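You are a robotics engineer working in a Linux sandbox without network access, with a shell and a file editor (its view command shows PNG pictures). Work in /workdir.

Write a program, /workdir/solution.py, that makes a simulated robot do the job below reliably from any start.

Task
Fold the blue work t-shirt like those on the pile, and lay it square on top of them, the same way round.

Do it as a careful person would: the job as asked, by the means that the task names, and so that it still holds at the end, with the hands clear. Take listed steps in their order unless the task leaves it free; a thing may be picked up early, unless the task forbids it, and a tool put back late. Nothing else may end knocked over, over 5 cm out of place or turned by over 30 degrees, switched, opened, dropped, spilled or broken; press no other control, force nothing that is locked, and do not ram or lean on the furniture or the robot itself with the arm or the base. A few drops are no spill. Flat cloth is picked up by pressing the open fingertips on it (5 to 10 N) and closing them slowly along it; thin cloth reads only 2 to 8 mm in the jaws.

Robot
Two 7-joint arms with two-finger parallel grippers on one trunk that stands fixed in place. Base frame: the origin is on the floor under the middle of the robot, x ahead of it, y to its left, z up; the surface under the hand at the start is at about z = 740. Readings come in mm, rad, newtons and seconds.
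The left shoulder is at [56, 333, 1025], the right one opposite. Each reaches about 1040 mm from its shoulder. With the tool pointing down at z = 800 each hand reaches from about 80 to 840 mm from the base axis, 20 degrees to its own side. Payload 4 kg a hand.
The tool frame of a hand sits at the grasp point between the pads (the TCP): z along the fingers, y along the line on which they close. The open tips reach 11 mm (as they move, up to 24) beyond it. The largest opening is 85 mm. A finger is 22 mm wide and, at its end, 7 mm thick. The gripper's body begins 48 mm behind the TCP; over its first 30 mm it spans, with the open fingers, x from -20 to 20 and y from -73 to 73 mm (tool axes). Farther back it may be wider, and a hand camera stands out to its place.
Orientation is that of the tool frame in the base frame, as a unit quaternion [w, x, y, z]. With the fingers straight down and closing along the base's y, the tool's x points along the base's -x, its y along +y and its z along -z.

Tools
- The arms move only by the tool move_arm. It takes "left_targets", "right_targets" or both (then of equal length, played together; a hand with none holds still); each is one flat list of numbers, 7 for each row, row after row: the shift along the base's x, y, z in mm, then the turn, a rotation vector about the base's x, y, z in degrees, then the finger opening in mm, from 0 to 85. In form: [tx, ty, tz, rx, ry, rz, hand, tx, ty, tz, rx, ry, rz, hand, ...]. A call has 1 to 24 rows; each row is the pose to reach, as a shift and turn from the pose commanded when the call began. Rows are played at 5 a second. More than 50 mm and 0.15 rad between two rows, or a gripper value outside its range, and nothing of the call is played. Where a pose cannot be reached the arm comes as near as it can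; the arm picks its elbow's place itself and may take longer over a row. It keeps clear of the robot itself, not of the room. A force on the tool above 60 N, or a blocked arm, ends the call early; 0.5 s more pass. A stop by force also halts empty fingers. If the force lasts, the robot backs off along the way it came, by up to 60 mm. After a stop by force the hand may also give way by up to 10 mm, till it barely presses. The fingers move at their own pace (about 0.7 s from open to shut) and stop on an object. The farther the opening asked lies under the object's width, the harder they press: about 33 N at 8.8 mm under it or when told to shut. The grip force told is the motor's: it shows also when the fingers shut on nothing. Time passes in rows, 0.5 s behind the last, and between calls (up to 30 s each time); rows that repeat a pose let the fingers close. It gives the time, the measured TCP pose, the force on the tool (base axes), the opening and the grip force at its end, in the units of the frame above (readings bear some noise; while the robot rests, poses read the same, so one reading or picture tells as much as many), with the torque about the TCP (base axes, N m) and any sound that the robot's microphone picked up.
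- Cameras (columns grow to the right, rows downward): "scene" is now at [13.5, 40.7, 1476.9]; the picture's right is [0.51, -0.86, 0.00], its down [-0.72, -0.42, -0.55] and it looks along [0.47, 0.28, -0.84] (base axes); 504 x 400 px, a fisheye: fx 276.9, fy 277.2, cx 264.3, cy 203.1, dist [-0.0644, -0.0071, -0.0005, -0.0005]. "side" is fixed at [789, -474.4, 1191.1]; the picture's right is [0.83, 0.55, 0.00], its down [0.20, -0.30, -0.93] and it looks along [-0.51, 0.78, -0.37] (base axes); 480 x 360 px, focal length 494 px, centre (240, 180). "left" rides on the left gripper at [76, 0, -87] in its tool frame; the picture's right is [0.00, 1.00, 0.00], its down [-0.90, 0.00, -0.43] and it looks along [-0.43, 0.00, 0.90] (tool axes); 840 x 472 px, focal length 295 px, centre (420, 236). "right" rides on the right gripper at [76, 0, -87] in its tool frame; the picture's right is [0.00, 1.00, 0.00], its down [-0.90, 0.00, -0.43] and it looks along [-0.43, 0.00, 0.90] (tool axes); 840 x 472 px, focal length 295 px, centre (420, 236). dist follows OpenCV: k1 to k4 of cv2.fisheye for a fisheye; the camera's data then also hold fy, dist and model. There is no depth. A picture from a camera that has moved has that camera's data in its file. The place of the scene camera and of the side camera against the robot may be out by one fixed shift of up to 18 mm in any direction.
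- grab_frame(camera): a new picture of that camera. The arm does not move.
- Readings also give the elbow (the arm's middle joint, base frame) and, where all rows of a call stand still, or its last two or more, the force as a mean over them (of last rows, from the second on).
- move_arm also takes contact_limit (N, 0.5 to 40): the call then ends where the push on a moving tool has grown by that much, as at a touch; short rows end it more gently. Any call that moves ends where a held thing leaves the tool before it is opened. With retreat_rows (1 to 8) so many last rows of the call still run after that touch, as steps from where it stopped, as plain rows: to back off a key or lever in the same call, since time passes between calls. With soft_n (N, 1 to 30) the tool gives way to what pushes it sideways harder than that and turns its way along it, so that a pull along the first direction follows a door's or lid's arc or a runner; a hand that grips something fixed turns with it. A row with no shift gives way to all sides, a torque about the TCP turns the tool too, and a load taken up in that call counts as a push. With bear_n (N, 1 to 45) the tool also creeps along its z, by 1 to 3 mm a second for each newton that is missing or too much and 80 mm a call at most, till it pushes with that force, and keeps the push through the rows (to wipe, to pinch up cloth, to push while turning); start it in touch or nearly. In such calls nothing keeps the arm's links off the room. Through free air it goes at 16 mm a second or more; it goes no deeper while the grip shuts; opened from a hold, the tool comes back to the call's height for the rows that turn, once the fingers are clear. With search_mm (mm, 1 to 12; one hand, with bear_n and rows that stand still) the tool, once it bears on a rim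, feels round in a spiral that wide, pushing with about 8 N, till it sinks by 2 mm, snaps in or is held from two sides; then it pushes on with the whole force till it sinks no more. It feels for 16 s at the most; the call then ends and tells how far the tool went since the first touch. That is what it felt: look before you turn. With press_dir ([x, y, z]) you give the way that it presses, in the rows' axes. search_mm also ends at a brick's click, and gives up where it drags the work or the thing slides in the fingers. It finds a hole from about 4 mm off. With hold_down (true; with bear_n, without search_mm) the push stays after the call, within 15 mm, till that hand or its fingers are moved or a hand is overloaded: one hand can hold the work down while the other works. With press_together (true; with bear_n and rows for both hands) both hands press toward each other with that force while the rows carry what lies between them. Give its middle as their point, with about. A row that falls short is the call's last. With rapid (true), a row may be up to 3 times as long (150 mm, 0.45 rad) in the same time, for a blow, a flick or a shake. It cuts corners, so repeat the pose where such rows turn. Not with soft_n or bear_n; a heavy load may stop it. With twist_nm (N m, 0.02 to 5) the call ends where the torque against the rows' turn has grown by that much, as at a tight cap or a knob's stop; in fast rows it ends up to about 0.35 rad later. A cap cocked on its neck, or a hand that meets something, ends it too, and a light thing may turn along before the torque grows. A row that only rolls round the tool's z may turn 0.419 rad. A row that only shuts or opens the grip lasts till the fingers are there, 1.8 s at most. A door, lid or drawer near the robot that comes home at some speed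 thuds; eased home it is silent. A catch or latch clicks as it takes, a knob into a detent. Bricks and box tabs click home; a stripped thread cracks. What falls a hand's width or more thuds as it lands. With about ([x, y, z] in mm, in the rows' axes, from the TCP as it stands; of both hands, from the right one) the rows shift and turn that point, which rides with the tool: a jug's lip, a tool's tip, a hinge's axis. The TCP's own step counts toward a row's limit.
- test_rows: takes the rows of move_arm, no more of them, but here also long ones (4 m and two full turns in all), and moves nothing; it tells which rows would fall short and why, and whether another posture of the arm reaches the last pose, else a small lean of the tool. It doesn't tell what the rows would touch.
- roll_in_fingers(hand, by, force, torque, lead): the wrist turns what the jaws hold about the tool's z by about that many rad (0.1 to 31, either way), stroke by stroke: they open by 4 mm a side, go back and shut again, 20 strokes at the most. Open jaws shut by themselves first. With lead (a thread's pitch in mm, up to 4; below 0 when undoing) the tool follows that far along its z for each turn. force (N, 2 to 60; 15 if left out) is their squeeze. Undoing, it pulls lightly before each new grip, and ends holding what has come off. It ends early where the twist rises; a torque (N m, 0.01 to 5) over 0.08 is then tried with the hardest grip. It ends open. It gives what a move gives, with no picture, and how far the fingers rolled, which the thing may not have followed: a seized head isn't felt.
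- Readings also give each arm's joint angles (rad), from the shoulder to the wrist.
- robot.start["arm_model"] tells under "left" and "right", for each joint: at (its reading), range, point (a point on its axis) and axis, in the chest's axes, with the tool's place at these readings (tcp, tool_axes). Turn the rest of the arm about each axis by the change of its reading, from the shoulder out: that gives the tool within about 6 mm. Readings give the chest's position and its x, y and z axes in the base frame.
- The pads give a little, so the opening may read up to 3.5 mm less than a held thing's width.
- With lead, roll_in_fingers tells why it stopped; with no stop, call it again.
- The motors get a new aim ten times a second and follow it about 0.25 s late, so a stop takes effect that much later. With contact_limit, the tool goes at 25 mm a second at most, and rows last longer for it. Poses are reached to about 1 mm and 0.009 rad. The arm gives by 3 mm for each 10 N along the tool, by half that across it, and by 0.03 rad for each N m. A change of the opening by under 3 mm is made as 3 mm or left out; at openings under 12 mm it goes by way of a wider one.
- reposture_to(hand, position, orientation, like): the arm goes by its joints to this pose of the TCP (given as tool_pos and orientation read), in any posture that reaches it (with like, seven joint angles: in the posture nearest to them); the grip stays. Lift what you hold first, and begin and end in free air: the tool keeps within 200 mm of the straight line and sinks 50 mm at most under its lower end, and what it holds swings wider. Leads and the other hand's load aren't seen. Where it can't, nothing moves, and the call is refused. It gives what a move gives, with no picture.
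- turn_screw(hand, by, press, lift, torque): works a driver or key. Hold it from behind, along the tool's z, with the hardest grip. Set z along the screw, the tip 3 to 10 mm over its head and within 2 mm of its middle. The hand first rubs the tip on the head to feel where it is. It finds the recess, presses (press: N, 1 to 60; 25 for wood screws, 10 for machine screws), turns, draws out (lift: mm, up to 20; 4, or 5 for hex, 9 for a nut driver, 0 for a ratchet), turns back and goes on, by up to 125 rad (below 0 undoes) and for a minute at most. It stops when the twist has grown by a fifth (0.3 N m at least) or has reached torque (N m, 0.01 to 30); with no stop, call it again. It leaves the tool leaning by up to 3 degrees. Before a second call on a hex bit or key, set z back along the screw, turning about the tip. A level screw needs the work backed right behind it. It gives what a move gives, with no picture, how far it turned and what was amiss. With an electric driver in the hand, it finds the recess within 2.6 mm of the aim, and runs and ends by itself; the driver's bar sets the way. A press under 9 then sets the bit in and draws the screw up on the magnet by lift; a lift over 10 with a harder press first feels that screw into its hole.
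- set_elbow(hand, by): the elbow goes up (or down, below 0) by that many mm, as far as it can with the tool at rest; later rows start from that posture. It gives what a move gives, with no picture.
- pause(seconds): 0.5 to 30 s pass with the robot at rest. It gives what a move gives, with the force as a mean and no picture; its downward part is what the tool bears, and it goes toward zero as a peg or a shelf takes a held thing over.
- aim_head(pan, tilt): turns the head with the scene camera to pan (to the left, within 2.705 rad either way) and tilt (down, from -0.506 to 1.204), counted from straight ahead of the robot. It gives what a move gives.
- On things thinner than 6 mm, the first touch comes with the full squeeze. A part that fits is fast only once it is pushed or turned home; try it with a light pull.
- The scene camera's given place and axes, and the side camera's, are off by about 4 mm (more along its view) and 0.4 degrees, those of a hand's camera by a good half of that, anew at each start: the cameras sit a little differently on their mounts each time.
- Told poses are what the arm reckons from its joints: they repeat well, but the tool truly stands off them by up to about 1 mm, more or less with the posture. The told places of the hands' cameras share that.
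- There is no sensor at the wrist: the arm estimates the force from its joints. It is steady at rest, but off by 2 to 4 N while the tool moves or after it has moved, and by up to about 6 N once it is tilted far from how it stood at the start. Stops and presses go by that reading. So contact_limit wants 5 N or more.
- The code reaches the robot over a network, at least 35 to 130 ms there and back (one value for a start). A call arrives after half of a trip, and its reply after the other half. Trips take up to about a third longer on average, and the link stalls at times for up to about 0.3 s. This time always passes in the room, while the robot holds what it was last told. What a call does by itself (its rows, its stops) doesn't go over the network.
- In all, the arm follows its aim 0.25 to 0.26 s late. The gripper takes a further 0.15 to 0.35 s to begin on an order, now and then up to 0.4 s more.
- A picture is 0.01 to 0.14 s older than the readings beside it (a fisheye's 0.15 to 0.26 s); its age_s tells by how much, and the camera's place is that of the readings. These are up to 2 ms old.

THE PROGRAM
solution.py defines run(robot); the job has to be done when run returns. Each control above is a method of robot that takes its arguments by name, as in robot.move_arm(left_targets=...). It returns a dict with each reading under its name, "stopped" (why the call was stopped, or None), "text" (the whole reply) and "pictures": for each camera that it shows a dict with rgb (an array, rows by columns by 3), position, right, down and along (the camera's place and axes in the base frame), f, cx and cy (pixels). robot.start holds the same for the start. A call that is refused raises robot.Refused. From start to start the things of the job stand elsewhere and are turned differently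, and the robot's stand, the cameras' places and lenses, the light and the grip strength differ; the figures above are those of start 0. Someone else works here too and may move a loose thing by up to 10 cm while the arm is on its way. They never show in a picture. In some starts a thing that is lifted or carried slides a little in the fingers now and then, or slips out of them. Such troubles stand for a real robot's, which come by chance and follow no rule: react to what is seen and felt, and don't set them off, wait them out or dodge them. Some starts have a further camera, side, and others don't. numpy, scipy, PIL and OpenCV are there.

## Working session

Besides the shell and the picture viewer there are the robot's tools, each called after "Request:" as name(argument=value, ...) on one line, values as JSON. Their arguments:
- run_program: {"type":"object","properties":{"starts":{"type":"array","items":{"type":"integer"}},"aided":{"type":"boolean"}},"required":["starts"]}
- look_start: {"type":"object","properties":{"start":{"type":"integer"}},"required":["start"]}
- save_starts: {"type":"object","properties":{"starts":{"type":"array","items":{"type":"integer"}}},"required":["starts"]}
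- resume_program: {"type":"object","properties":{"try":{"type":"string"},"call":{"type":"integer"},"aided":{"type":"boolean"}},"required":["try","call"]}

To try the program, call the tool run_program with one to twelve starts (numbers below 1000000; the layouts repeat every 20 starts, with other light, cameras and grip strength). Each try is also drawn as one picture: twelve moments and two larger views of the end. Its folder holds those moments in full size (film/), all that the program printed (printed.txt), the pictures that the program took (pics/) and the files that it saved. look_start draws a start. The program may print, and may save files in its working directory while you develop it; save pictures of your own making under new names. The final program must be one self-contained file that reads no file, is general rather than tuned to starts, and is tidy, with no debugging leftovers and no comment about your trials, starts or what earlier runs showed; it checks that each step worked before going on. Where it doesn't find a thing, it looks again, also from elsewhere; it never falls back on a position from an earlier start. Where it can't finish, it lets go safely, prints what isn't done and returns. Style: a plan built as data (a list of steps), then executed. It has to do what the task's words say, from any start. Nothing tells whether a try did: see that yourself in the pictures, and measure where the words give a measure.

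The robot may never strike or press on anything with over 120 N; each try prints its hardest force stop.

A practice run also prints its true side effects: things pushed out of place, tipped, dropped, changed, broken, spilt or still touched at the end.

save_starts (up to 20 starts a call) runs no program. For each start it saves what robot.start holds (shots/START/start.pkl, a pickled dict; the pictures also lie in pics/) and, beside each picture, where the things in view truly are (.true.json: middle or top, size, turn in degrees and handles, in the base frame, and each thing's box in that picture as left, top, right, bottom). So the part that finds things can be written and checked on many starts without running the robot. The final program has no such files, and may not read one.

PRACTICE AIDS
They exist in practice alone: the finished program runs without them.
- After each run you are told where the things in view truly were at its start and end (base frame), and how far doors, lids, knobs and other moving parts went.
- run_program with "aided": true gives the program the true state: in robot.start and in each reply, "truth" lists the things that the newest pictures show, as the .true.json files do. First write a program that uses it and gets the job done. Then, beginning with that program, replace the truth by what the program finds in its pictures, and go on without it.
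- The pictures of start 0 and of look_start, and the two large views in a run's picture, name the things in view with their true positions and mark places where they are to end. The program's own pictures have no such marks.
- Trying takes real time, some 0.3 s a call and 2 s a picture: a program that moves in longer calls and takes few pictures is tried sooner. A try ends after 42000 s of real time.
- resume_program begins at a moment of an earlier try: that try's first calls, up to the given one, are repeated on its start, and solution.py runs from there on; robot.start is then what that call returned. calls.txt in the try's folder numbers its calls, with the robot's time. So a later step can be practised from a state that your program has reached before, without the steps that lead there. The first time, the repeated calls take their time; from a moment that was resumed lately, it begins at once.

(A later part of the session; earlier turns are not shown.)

Request:
run_program(starts=[254,274,261,262,264,267,270,272,276,278,275,260])

```text
start 254: the program ran to its end; ended at 421 s after 214 calls; force stops 0; side effects: none; picture: runs/057_start254/film.png
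truly, at the start (base frame, mm): blue work t-shirt middle [448.0, 8.0, 777.0], its own corners (two of the hem, then the upper outer ends) [[342.0, 12.0, 742.0], [456.0, 41.0, 742.0], [411.0, 150.0, 741.0], [381.0, -23.0, 741.0]], the middle of its top edge [588.0, 57.0, 742.0], 15% lying open; brush pot middle [536.0, 395.0, 765.0], turned -90.0 degrees; pot brush middle [634.0, 405.0, 802.0], turned -90.0 degrees; folded blue t-shirt middle [381.0, -452.0, 769.0], turned -89.0 degrees; folded blue t-shirt middle [398.0, -447.0, 749.0], turned -91.0 degrees; brush block middle [634.0, 405.0, 753.0], turned -90.0 degrees
truly, at the end (base frame, mm): blue work t-shirt middle [354.0, -447.0, 793.0], its own corners (two of the hem, then the upper outer ends) [[489.0, -427.0, 789.0], [512.0, -518.0, 788.0], [394.0, -524.0, 797.0], [450.0, -404.0, 791.0]], the middle of its top edge [531.0, -439.0, 781.0], 26% lying open; red towel middle [382.0, 497.0, 767.0], its own corners [[353.0, 518.0, 745.0], [309.0, 395.0, 745.0], [459.0, 453.0, 768.0], [477.0, 615.0, 741.0]], 25% lying open; pot funnel middle [520.0, 573.0, 762.0], turned -90.0 degrees; steel tray middle [347.0, 487.0, 752.0], turned -90.0 degrees; pot strainer middle [520.0, 491.0, 760.0], turned -90.0 degrees; pot brush middle [634.0, 405.0, 802.0], turned -90.0 degrees; dust lid middle [608.0, 487.0, 750.0], turned -90.0 degrees; brush pot middle [536.0, 395.0, 765.0], turned -90.0 degrees
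step: find the pile, the shirt and the free table
step: open the shirt by its sleeves
step: lay it out face down
step: fold in the sleeves
step: bring the hem on to the table
step: fold in the lower sides
step: draw the side seams straight
step: tuck in what sticks out
step: fold it in half
step: bring it to length
step: turn it round on the table
step: bring the pile within reach
step: lay the shirt on the pile
step: bring the collar to the middle
step: check how it lies
step: put the pile back in its place
done

start 274: the program ran to its end; ended at 436 s after 223 calls; force stops 0; side effects: none; picture: runs/057_start274/film.png
truly, at the start (base frame, mm): blue work t-shirt middle [448.0, 8.0, 777.0], its own corners (two of the hem, then the upper outer ends) [[342.0, 12.0, 742.0], [456.0, 41.0, 742.0], [411.0, 149.0, 741.0], [381.0, -24.0, 741.0]], the middle of its top edge [588.0, 57.0, 742.0], 15% lying open; folded blue t-shirt middle [381.0, -452.0, 769.0], turned -89.0 degrees; folded blue t-shirt middle [398.0, -447.0, 749.0], turned -91.0 degrees; brush pot middle [536.0, 395.0, 765.0], turned -90.0 degrees; pot brush middle [634.0, 405.0, 802.0], turned -90.0 degrees
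truly, at the end (base frame, mm): blue work t-shirt middle [364.0, -446.0, 795.0], its own corners (two of the hem, then the upper outer ends) [[494.0, -394.0, 785.0], [495.0, -515.0, 787.0], [437.0, -488.0, 805.0], [456.0, -385.0, 791.0]], the middle of its top edge [542.0, -446.0, 784.0], 27% lying open; red towel middle [383.0, 497.0, 767.0], its own corners [[353.0, 518.0, 745.0], [309.0, 395.0, 745.0], [459.0, 453.0, 768.0], [477.0, 614.0, 741.0]], 25% lying open; pot funnel middle [520.0, 573.0, 762.0], turned -90.0 degrees; steel tray middle [347.0, 487.0, 752.0], turned -90.0 degrees; pot strainer middle [520.0, 491.0, 760.0], turned -90.0 degrees; pot brush middle [634.0, 405.0, 802.0], turned -90.0 degrees; dust lid middle [608.0, 487.0, 750.0], turned -90.0 degrees; brush pot middle [536.0, 395.0, 765.0], turned -90.0 degrees
step: find the pile, the shirt and the free table
step: open the shirt by its sleeves
step: lay it out face down
step: fold in the sleeves
step: bring the hem on to the table
step: fold in the lower sides
step: draw the side seams straight
step: tuck in what sticks out
step: fold it in half
step: bring it to length
step: turn it round on the table
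step: bring the pile within reach
step: lay the shirt on the pile
step: bring the collar to the middle
step: check how it lies
step: put the pile back in its place
done

start 261: the program ran to its end; ended at 396 s after 186 calls; force stops 0; side effects: none; picture: runs/057_start261/film.png
truly, at the start (base frame, mm): blue work t-shirt middle [607.0, -283.0, 777.0], its own corners (two of the hem, then the upper outer ends) [[515.0, -336.0, 742.0], [596.0, -250.0, 742.0], [500.0, -183.0, 741.0], [567.0, -345.0, 741.0]], the middle of its top edge [699.0, -166.0, 742.0], 14% lying open; red towel middle [483.0, 197.0, 767.0], its own corners [[453.0, 218.0, 745.0], [409.0, 95.0, 745.0], [559.0, 153.0, 768.0], [577.0, 314.0, 741.0]], 25% lying open; steel tray middle [447.0, 187.0, 752.0], turned -90.0 degrees; folded blue t-shirt middle [481.0, -752.0, 769.0], turned -89.0 degrees; folded blue t-shirt middle [498.0, -747.0, 749.0], turned -91.0 degrees; brush pot middle [636.0, 95.0, 765.0], turned -90.0 degrees; pot strainer middle [620.0, 191.0, 760.0], turned -90.0 degrees; pot brush middle [734.0, 105.0, 802.0], turned -90.0 degrees
truly, at the end (base frame, mm): blue work t-shirt middle [453.0, -747.0, 792.0], its own corners (two of the hem, then the upper outer ends) [[596.0, -703.0, 796.0], [607.0, -810.0, 785.0], [519.0, -841.0, 800.0], [527.0, -690.0, 791.0]], the middle of its top edge [630.0, -743.0, 781.0], 27% lying open
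step: find the pile, the shirt and the free table
step: open the shirt by its sleeves
step: lay it out face down
step: fold in the sleeves
step: bring the hem on to the table
step: fold in the lower sides
step: draw the side seams straight
step: tuck in what sticks out
step: fold it in half
step: bring it to length
step: turn it round on the table
step: bring the pile within reach
step: lay the shirt on the pile
step: bring the collar to the middle
step: check how it lies
step: put the pile back in its place
done

start 262: the program ran to its end; ended at 373 s after 176 calls; force stops 0; side effects: none; picture: runs/057_start262/film.png
truly, at the start (base frame, mm): blue work t-shirt middle [539.0, -83.0, 777.0], its own corners (two of the hem, then the upper outer ends) [[453.0, -147.0, 742.0], [525.0, -53.0, 742.0], [421.0, 4.0, 741.0], [506.0, -150.0, 741.0]], the middle of its top edge [617.0, 43.0, 742.0], 14% lying open; folded blue t-shirt middle [431.0, -502.0, 769.0], turned -89.0 degrees; folded blue t-shirt middle [448.0, -497.0, 749.0], turned -91.0 degrees; brush pot middle [586.0, 345.0, 765.0], turned -90.0 degrees; pot brush middle [684.0, 355.0, 802.0], turned -90.0 degrees; red towel middle [432.0, 447.0, 767.0], its own corners [[403.0, 468.0, 745.0], [359.0, 345.0, 745.0], [509.0, 403.0, 768.0], [527.0, 565.0, 741.0]], 25% lying open
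truly, at the end (base frame, mm): blue work t-shirt middle [411.0, -500.0, 793.0], its own corners (two of the hem, then the upper outer ends) [[578.0, -442.0, 785.0], [567.0, -566.0, 784.0], [480.0, -588.0, 796.0], [462.0, -433.0, 798.0]], the middle of its top edge [586.0, -497.0, 781.0], 27% lying open; red towel middle [432.0, 447.0, 767.0], its own corners [[403.0, 468.0, 745.0], [359.0, 345.0, 745.0], [509.0, 403.0, 768.0], [527.0, 565.0, 741.0]], 25% lying open; pot funnel middle [570.0, 523.0, 762.0], turned -90.0 degrees; steel tray middle [397.0, 437.0, 752.0], turned -90.0 degrees; pot strainer middle [570.0, 441.0, 760.0], turned -90.0 degrees
step: find the pile, the shirt and the free table
step: open the shirt by its sleeves
step: lay it out face down
step: fold in the sleeves
step: bring the hem on to the table
step: fold in the lower sides
step: draw the side seams straight
step: tuck in what sticks out
step: fold it in half
step: bring it to length
step: turn it round on the table
step: bring the pile within reach
step: lay the shirt on the pile
step: bring the collar to the middle
step: check how it lies
step: put the pile back in its place
done

start 264: the program ran to its end; ended at 333 s after 165 calls; force stops 0; side effects: none; picture: runs/057_start264/film.png
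truly, at the start (base frame, mm): blue work t-shirt middle [431.0, -20.0, 777.0], its own corners (two of the hem, then the upper outer ends) [[344.0, -82.0, 742.0], [418.0, 11.0, 742.0], [317.0, 70.0, 741.0], [397.0, -86.0, 741.0]], the middle of its top edge [513.0, 103.0, 742.0], 14% lying open; pot brush middle [634.0, 405.0, 802.0], turned -90.0 degrees; brush pot middle [536.0, 395.0, 765.0], turned -90.0 degrees; brush block middle [634.0, 405.0, 753.0], turned -90.0 degrees; pot strainer middle [520.0, 491.0, 760.0], turned -90.0 degrees; red towel middle [382.0, 497.0, 767.0], its own corners [[353.0, 518.0, 745.0], [309.0, 395.0, 745.0], [459.0, 453.0, 768.0], [477.0, 615.0, 741.0]], 25% lying open; dust lid middle [608.0, 487.0, 750.0], turned -90.0 degrees; brush pot leaflet middle [791.0, 422.0, 873.0], turned -90.0 degrees; steel tray middle [347.0, 487.0, 752.0], turned -90.0 degrees; folded blue t-shirt middle [381.0, -452.0, 769.0], turned -89.0 degrees; folded blue t-shirt middle [398.0, -447.0, 749.0], turned -91.0 degrees; pot funnel middle [520.0, 573.0, 762.0], turned -90.0 degrees
truly, at the end (base frame, mm): blue work t-shirt middle [364.0, -452.0, 793.0], its own corners (two of the hem, then the upper outer ends) [[498.0, -412.0, 801.0], [518.0, -503.0, 785.0], [453.0, -507.0, 792.0], [435.0, -417.0, 793.0]], the middle of its top edge [539.0, -453.0, 781.0], 26% lying open; red towel middle [382.0, 497.0, 767.0], its own corners [[353.0, 518.0, 745.0], [309.0, 395.0, 745.0], [459.0, 453.0, 768.0], [477.0, 615.0, 741.0]], 25% lying open; pot funnel middle [520.0, 573.0, 762.0], turned -90.0 degrees; steel tray middle [347.0, 487.0, 752.0], turned -90.0 degrees; pot strainer middle [520.0, 491.0, 760.0], turned -90.0 degrees; pot brush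 middle [634.0, 405.0, 802.0], turned -90.0 degrees; dust lid middle [608.0, 487.0, 750.0], turned -90.0 degrees; brush pot middle [536.0, 395.0, 765.0], turned -90.0 degrees
step: find the pile, the shirt and the free table
step: open the shirt by its sleeves
step: lay it out face down
step: fold in the sleeves
step: bring the hem on to the table
step: fold in the lower sides
step: draw the side seams straight
step: tuck in what sticks out
step: fold it in half
step: bring it to length
step: turn it round on the table
step: bring the pile within reach
step: lay the shirt on the pile
step: bring the collar to the middle
step: check how it lies
step: put the pile back in its place
done

start 267: the program ran to its end; ended at 425 s after 212 calls; force stops 0; side effects: none; picture: runs/057_start267/film.png
truly, at the start (base frame, mm): blue work t-shirt middle [539.0, -268.0, 777.0], its own corners (two of the hem, then the upper outer ends) [[459.0, -338.0, 742.0], [523.0, -239.0, 742.0], [416.0, -190.0, 741.0], [512.0, -337.0, 741.0]], the middle of its top edge [608.0, -137.0, 742.0], 14% lying open; folded blue t-shirt middle [431.0, -702.0, 769.0], turned -89.0 degrees; folded blue t-shirt middle [448.0, -697.0, 749.0], turned -91.0 degrees; red towel middle [433.0, 247.0, 767.0], its own corners [[403.0, 268.0, 745.0], [359.0, 145.0, 745.0], [509.0, 203.0, 768.0], [527.0, 364.0, 741.0]], 25% lying open; steel tray middle [397.0, 237.0, 752.0], turned -90.0 degrees; planet gear middle [402.0, -906.0, 762.0], turned -90.0 degrees; brush pot middle [586.0, 145.0, 765.0], turned -90.0 degrees; ring gear middle [537.0, -936.0, 775.0], turned -90.0 degrees; pot brush middle [684.0, 155.0, 802.0], turned -90.0 degrees
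truly, at the end (base frame, mm): blue work t-shirt middle [409.0, -693.0, 792.0], its own corners (two of the hem, then the upper outer ends) [[557.0, -668.0, 788.0], [555.0, -774.0, 784.0], [481.0, -773.0, 792.0], [464.0, -640.0, 792.0]], the middle of its top edge [590.0, -673.0, 781.0], 28% lying open
step: find the pile, the shirt and the free table
step: open the shirt by its sleeves
step: lay it out face down
step: fold in the sleeves
step: bring the hem on to the table
step: fold in the lower sides
step: draw the side seams straight
step: tuck in what sticks out
step: fold it in half
step: bring it to length
step: turn it round on the table
step: bring the pile within reach
step: lay the shirt on the pile
step: bring the collar to the middle
step: check how it lies
step: put the pile back in its place
done

start 270: the program ran to its end; ended at 374 s after 185 calls; force stops 0; side effects: none; picture: runs/057_start270/film.png
truly, at the start (base frame, mm): blue work t-shirt middle [555.0, -187.0, 777.0], its own corners (two of the hem, then the upper outer ends) [[448.0, -188.0, 742.0], [561.0, -154.0, 742.0], [511.0, -47.0, 741.0], [489.0, -222.0, 741.0]], the middle of its top edge [692.0, -131.0, 742.0], 14% lying open; folded blue t-shirt middle [481.0, -652.0, 769.0], turned -89.0 degrees; folded blue t-shirt middle [498.0, -647.0, 749.0], turned -91.0 degrees; pot brush middle [734.0, 205.0, 802.0], turned -90.0 degrees; brush pot middle [636.0, 195.0, 765.0], turned -90.0 degrees; red towel middle [482.0, 297.0, 767.0], its own corners [[453.0, 318.0, 745.0], [409.0, 195.0, 745.0], [559.0, 253.0, 768.0], [577.0, 415.0, 741.0]], 25% lying open; brush block middle [734.0, 205.0, 753.0], turned -90.0 degrees; pot strainer middle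 [620.0, 291.0, 760.0], turned -90.0 degrees; steel tray middle [447.0, 287.0, 752.0], turned -90.0 degrees
truly, at the end (base frame, mm): blue work t-shirt middle [463.0, -647.0, 793.0], its own corners (two of the hem, then the upper outer ends) [[607.0, -598.0, 793.0], [607.0, -711.0, 808.0], [530.0, -734.0, 809.0], [535.0, -594.0, 797.0]], the middle of its top edge [634.0, -649.0, 781.0], 28% lying open
step: find the pile, the shirt and the free table
step: open the shirt by its sleeves
step: lay it out face down
step: fold in the sleeves
step: bring the hem on to the table
step: fold in the lower sides
step: draw the side seams straight
step: tuck in what sticks out
step: fold it in half
step: bring it to length
step: turn it round on the table
step: bring the pile within reach
step: lay the shirt on the pile
step: bring the collar to the middle
step: check how it lies
step: put the pile back in its place
done

start 272: the program ran to its end; ended at 350 s after 166 calls; force stops 0; side effects: none; picture: runs/057_start272/film.png
truly, at the start (base frame, mm): blue work t-shirt middle [497.0, 15.0, 777.0], its own corners (two of the hem, then the upper outer ends) [[391.0, 18.0, 742.0], [505.0, 48.0, 742.0], [459.0, 156.0, 741.0], [430.0, -17.0, 741.0]], the middle of its top edge [637.0, 66.0, 742.0], 14% lying open; brush pot middle [636.0, 395.0, 765.0], turned -90.0 degrees; folded blue t-shirt middle [481.0, -452.0, 769.0], turned -89.0 degrees; pot brush middle [734.0, 405.0, 802.0], turned -90.0 degrees; red towel middle [483.0, 497.0, 767.0], its own corners [[453.0, 518.0, 745.0], [409.0, 395.0, 745.0], [559.0, 453.0, 768.0], [577.0, 614.0, 741.0]], 25% lying open; folded blue t-shirt middle [498.0, -447.0, 749.0], turned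 -91.0 degrees; steel tray middle [447.0, 487.0, 752.0], turned -90.0 degrees; pot strainer middle [620.0, 491.0, 760.0], turned -90.0 degrees; brush block middle [734.0, 405.0, 753.0], turned -90.0 degrees; dust lid middle [708.0, 487.0, 750.0], turned -90.0 degrees; pot funnel middle [620.0, 573.0, 762.0], turned -90.0 degrees
truly, at the end (base frame, mm): blue work t-shirt middle [468.0, -449.0, 794.0], its own corners (two of the hem, then the upper outer ends) [[625.0, -349.0, 785.0], [624.0, -529.0, 799.0], [554.0, -531.0, 798.0], [522.0, -377.0, 791.0]], the middle of its top edge [636.0, -466.0, 781.0], 28% lying open; red towel middle [483.0, 497.0, 767.0], its own corners [[453.0, 518.0, 745.0], [409.0, 395.0, 745.0], [559.0, 453.0, 768.0], [577.0, 614.0, 741.0]], 25% lying open; steel tray middle [447.0, 487.0, 752.0], turned -90.0 degrees; pot funnel middle [620.0, 573.0, 762.0], turned -90.0 degrees; pot strainer middle [620.0, 491.0, 760.0], turned -90.0 degrees
step: find the pile, the shirt and the free table
step: open the shirt by its sleeves
step: lay it out face down
step: fold in the sleeves
step: bring the hem on to the table
step: fold in the lower sides
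step: draw the side seams straight
step: tuck in what sticks out
step: fold it in half
step: bring it to length
step: turn it round on the table
step: bring the pile within reach
step: lay the shirt on the pile
step: bring the collar to the middle
step: check how it lies
step: put the pile back in its place
done

start 276: the program ran to its end; ended at 260 s after 123 calls; force stops 4, the hardest at 90 N; side effects: none; picture: runs/057_start276/film.png
truly, at the start (base frame, mm): blue work t-shirt middle [532.0, 35.0, 777.0], its own corners (two of the hem, then the upper outer ends) [[439.0, -18.0, 742.0], [521.0, 67.0, 742.0], [426.0, 135.0, 741.0], [491.0, -28.0, 741.0]], the middle of its top edge [624.0, 151.0, 742.0], 14% lying open; brush pot middle [536.0, 395.0, 765.0], turned -90.0 degrees; pot brush middle [634.0, 405.0, 802.0], turned -90.0 degrees; brush block middle [634.0, 405.0, 753.0], turned -90.0 degrees
truly, at the end (base frame, mm): blue work t-shirt middle [582.0, 64.0, 750.0], its own corners (two of the hem, then the upper outer ends) [[240.0, -27.0, 755.0], [246.0, 63.0, 759.0], [708.0, 152.0, 749.0], [753.0, 25.0, 751.0]], the middle of its top edge [884.0, 88.0, 742.0], 46% lying open; pot brush middle [634.0, 405.0, 802.0], turned -90.0 degrees; brush pot middle [536.0, 395.0, 765.0], turned -90.0 degrees; brush block middle [634.0, 405.0, 753.0], turned -90.0 degrees; brush pot leaflet middle [783.0, 415.0, 873.0], turned -84.0 degrees; dust lid middle [608.0, 487.0, 750.0], turned -90.0 degrees; pot strainer middle [520.0, 491.0, 760.0], turned -90.0 degrees; red towel middle [382.0, 497.0, 767.0], its own corners [[353.0, 518.0, 745.0], [309.0, 395.0, 745.0], [459.0, 453.0, 768.0], [477.0, 615.0, 741.0]],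 25% lying open; pot funnel middle [520.0, 573.0, 762.0], turned -90.0 degrees; steel tray middle [347.0, 487.0, 752.0], turned -90.0 degrees
step: find the pile, the shirt and the free table
step: open the shirt by its sleeves
step: lay it out face down
step: fold in the sleeves
step: bring the hem on to the table
step: fold in the lower sides
step: draw the side seams straight
step: tuck in what sticks out
trouble: an arm did not get through (stopped in row 3 (left hand): the force on the tool passed its limit at 72 N (the readings are from after the stop); the commanded pose is now the measured one)
step: tuck in what sticks out
trouble: an arm did not get through (stopped in row 3 (left hand): the force on the tool passed its limit at 90 N (the readings are from after the stop); the commanded pose is now the measured one)
step: tuck in what sticks out
trouble: an arm did not get through (stopped in row 2 (left hand): the force on the tool passed its limit at 84 N (the readings are from after the stop); the commanded pose is now the measured one)
not done: tuck in what sticks out; fold it in half; bring it to length; turn it round on the table; bring the pile within reach; lay the shirt on the pile; bring the collar to the middle; check how it lies; put the pile back in its place

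start 278: the program ran to its end; ended at 416 s after 192 calls; force stops 0; side effects: none; picture: runs/057_start278/film.png
truly, at the start (base frame, mm): blue work t-shirt middle [492.0, -370.0, 777.0], its own corners (two of the hem, then the upper outer ends) [[399.0, -423.0, 742.0], [481.0, -337.0, 742.0], [385.0, -269.0, 741.0], [451.0, -432.0, 741.0]], the middle of its top edge [584.0, -253.0, 742.0], 14% lying open; brush pot middle [536.0, 95.0, 765.0], turned -90.0 degrees; pot brush middle [634.0, 105.0, 802.0], turned -90.0 degrees; folded blue t-shirt middle [381.0, -752.0, 769.0], turned -89.0 degrees; folded blue t-shirt middle [398.0, -747.0, 749.0], turned -91.0 degrees; brush block middle [634.0, 105.0, 753.0], turned -90.0 degrees; red towel middle [383.0, 197.0, 767.0], its own corners [[353.0, 218.0, 745.0], [309.0, 95.0, 745.0], [459.0, 153.0, 768.0], [477.0, 314.0, 741.0]], 25% lying open; pot strainer middle [520.0, 191.0, 760.0], turned -90.0 degrees; steel tray middle [347.0, 187.0, 752.0], turned -90.0 degrees; dust lid middle [608.0, 187.0, 750.0], turned -90.0 degrees; brush pot leaflet middle [791.0, 122.0, 873.0], turned -90.0 degrees; pot funnel middle [520.0, 273.0, 762.0], turned -90.0 degrees
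truly, at the end (base frame, mm): blue work t-shirt middle [359.0, -738.0, 793.0], its own corners (two of the hem, then the upper outer ends) [[511.0, -690.0, 786.0], [513.0, -825.0, 783.0], [424.0, -802.0, 790.0], [423.0, -677.0, 788.0]], the middle of its top edge [537.0, -743.0, 781.0], 27% lying open
step: find the pile, the shirt and the free table
step: open the shirt by its sleeves
step: lay it out face down
step: fold in the sleeves
step: bring the hem on to the table
step: fold in the lower sides
step: draw the side seams straight
step: tuck in what sticks out
step: fold it in half
step: bring it to length
step: turn it round on the table
step: bring the pile within reach
step: lay the shirt on the pile
step: bring the collar to the middle
step: check how it lies
step: put the pile back in its place
done

start 275: the program ran to its end; ended at 462 s after 206 calls; force stops 0; side effects: none; picture: runs/057_start275/film.png
truly, at the start (base frame, mm): blue work t-shirt middle [612.0, -512.0, 777.0], its own corners (two of the hem, then the upper outer ends) [[508.0, -539.0, 742.0], [610.0, -478.0, 742.0], [536.0, -387.0, 741.0], [556.0, -561.0, 741.0]], the middle of its top edge [732.0, -425.0, 742.0], 14% lying open; red towel middle [533.0, 47.0, 767.0], its own corners [[503.0, 68.0, 745.0], [459.0, -55.0, 745.0], [609.0, 3.0, 768.0], [627.0, 165.0, 741.0]], 25% lying open; steel tray middle [497.0, 37.0, 752.0], turned -90.0 degrees; brush pot middle [686.0, -55.0, 765.0], turned -90.0 degrees; pot strainer middle [670.0, 41.0, 760.0], turned -90.0 degrees; pot funnel middle [670.0, 123.0, 762.0], turned -90.0 degrees; pot brush middle [784.0, -45.0, 802.0], turned -90.0 degrees; dust lid middle [758.0, 37.0, 750.0], turned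 -90.0 degrees; brush block middle [784.0, -45.0, 753.0], turned -90.0 degrees
truly, at the end (base frame, mm): blue work t-shirt middle [498.0, -906.0, 792.0], its own corners (two of the hem, then the upper outer ends) [[641.0, -856.0, 798.0], [670.0, -1010.0, 797.0], [577.0, -990.0, 796.0], [561.0, -852.0, 788.0]], the middle of its top edge [667.0, -901.0, 781.0], 27% lying open
step: find the pile, the shirt and the free table
step: open the shirt by its sleeves
step: lay it out face down
step: fold in the sleeves
step: bring the hem on to the table
step: fold in the lower sides
step: draw the side seams straight
step: tuck in what sticks out
step: fold it in half
step: bring it to length
step: turn it round on the table
step: bring the pile within reach
step: lay the shirt on the pile
step: bring the collar to the middle
step: check how it lies
step: put the pile back in its place
done

start 260: the program ran to its end; ended at 383 s after 189 calls; force stops 0; side effects: none; picture: runs/057_start260/film.png
truly, at the start (base frame, mm): blue work t-shirt middle [571.0, 43.0, 777.0], its own corners (two of the hem, then the upper outer ends) [[466.0, 22.0, 742.0], [571.0, 77.0, 742.0], [502.0, 172.0, 741.0], [513.0, -3.0, 741.0]], the middle of its top edge [696.0, 124.0, 742.0], 14% lying open; folded blue t-shirt middle [481.0, -352.0, 769.0], turned -89.0 degrees; folded blue t-shirt middle [498.0, -347.0, 749.0], turned -91.0 degrees
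truly, at the end (base frame, mm): blue work t-shirt middle [463.0, -354.0, 793.0], its own corners (two of the hem, then the upper outer ends) [[604.0, -328.0, 786.0], [615.0, -406.0, 784.0], [530.0, -429.0, 799.0], [511.0, -318.0, 793.0]], the middle of its top edge [639.0, -343.0, 781.0], 26% lying open; red towel middle [482.0, 597.0, 767.0], its own corners [[453.0, 618.0, 745.0], [409.0, 495.0, 745.0], [559.0, 553.0, 768.0], [577.0, 715.0, 741.0]], 25% lying open; steel tray middle [447.0, 587.0, 752.0], turned -90.0 degrees; pot funnel middle [620.0, 673.0, 762.0], turned -90.0 degrees; pot strainer middle [620.0, 591.0, 760.0], turned -90.0 degrees
step: find the pile, the shirt and the free table
step: open the shirt by its sleeves
step: lay it out face down
step: fold in the sleeves
step: bring the hem on to the table
step: fold in the lower sides
step: draw the side seams straight
step: tuck in what sticks out
step: fold it in half
step: bring it to length
step: turn it round on the table
step: bring the pile within reach
step: lay the shirt on the pile
step: bring the collar to the middle
step: check how it lies
step: put the pile back in its place
done
```

```bash
cd /workdir; K="254 274 261 262 264 267 270 272 278 275 260"; A=$(for k in $K; do echo -n "057_$k "; done); C=4 W=450 python3 dev/place.py $A; cp v/m.png v/p057.png; python3 dev/neck.py $A; tail -45 runs/057_start276/calls.txt; PAD=1 python3 dev/looks.py 057 5 380 276:4:16
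```

```text
057_254 pile 360x274 +2.3 end 366x266 | beyond: far -4 near +8 left -1 right -6 | near edge r/l +10/+5 | bar [-7. 11.] -3.6 
057_274 pile 362x277 +1.5 end 361x272 | beyond: far +4 near +0 left +6 right -2 | near edge r/l -6/-2 | bar [ 17. -13.] -0.2 
057_261 pile 357x271 +3.8 end 360x266 | beyond: far -4 near +8 left -4 right +6 | near edge r/l +8/+5 | bar [-3. -9.] -0.5 
057_262 pile 359x274 +0.8 end 356x269 | beyond: far -6 near +4 left -3 right +9 | near edge r/l +4/+1 | bar [ -1. -11.] -0.8 
057_264 pile 360x277 +1.9 end 358x265 | beyond: far -2 near +1 left -3 right +2 | near edge r/l +2/-2 | bar [  0. -14.] -0.1 
057_267 pile 355x273 +1.0 end 364x279 | beyond: far +4 near +5 left +2 right +9 | near edge r/l +5/+2 | bar [2. 3.] +0.9 
057_270 pile 357x272 +1.3 end 352x280 | beyond: far -5 near +1 left -0 right +2 | near edge r/l -4/+2 | bar [-1. -7.] -2.1 
057_272 pile 357x273 +1.0 end 348x286 | beyond: far -4 near -4 left +14 right +14 | near edge r/l -4/-6 | bar [  3. -22.] -0.2 
057_278 pile 357x273 +1.0 end 362x271 | beyond: far -0 near +5 left +0 right +2 | near edge r/l +4/+6 | bar [  4. -11.] -0.1 
057_275 pile 354x280 +3.2 end 352x277 | beyond: far -17 near +4 left -269 right +8 | near edge r/l +2/+2 | bar [-10. -14.] +1.7 
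057_260 pile 358x272 +1.1 end 359x261 | beyond: far +0 near +4 left -4 right -2 | near edge r/l +3/+0 | bar [ 4. -9.] -3.0 
057_254 pile +2.3 print u -30 v +24 span 192 n 1569 tilt -4.3 mid130 +15 est120 +15
057_274 pile +1.5 print u -3 v +3 span 196 n 1610 tilt -0.5 mid130 +2 est120 +2
057_261 pile +3.8 print u -22 v +7 span 184 n 1466 tilt -1.3 mid130 +4 est120 +4
057_262 pile +0.8 print u -22 v +12 span 188 n 1474 tilt -0.1 mid130 +12 est120 +12
057_264 pile +1.9 print u -19 v -3 span 192 n 1628 tilt -0.3 mid130 -2 est120 -3
057_267 pile +1.0 print u -18 v +17 span 194 n 1654 tilt +1.6 mid130 +22 est120 +21
057_270 pile +1.3 print u -20 v +5 span 188 n 1487 tilt -1.6 mid130 +2 est120 +2
057_272 pile +1.0 print u -16 v -8 span 188 n 1545 tilt +1.0 mid130 -6 est120 -6
057_278 pile +1.0 print u -16 v +6 span 188 n 1548 tilt +0.8 mid130 +10 est120 +8
057_275 pile +3.2 print u -26 v +5 span 191 n 1558 tilt +1.6 mid130 +9 est120 +8
057_260 pile +1.1 print u -15 v +15 span 186 n 1628 tilt -3.0 mid130 +8 est120 +9
79 177.3 s move_arm
80 178.4 s move_arm
81 184.0 s move_arm
82 184.1 s grab_frame
83 185.4 s move_arm
84 185.5 s grab_frame
85 189.7 s move_arm
86 189.8 s grab_frame
87 190.0 s grab_frame
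88 191.5 s move_arm
89 192.7 s move_arm
90 201.1 s move_arm
91 203.6 s move_arm
92 206.1 s move_arm
93 207.3 s move_arm
94 209.6 s move_arm
95 212.5 s move_arm
96 214.0 s move_arm
97 216.8 s move_arm
98 220.4 s move_arm
99 220.5 s grab_frame
100 221.9 s move_arm
101 222.0 s grab_frame
102 226.4 s move_arm
103 226.5 s grab_frame
104 227.6 s move_arm
105 229.9 s move_arm
106 232.1 s move_arm
107 235.3 s move_arm
108 235.4 s grab_frame
109 236.7 s move_arm
110 236.8 s grab_frame
111 241.0 s move_arm
112 241.1 s grab_frame
113 242.3 s move_arm
114 244.0 s move_arm
115 248.5 s move_arm
116 248.6 s grab_frame
117 249.8 s move_arm
118 249.9 s grab_frame
119 254.1 s move_arm
120 254.2 s grab_frame
121 255.3 s move_arm
122 256.9 s move_arm
123 259.8 s move_arm
```

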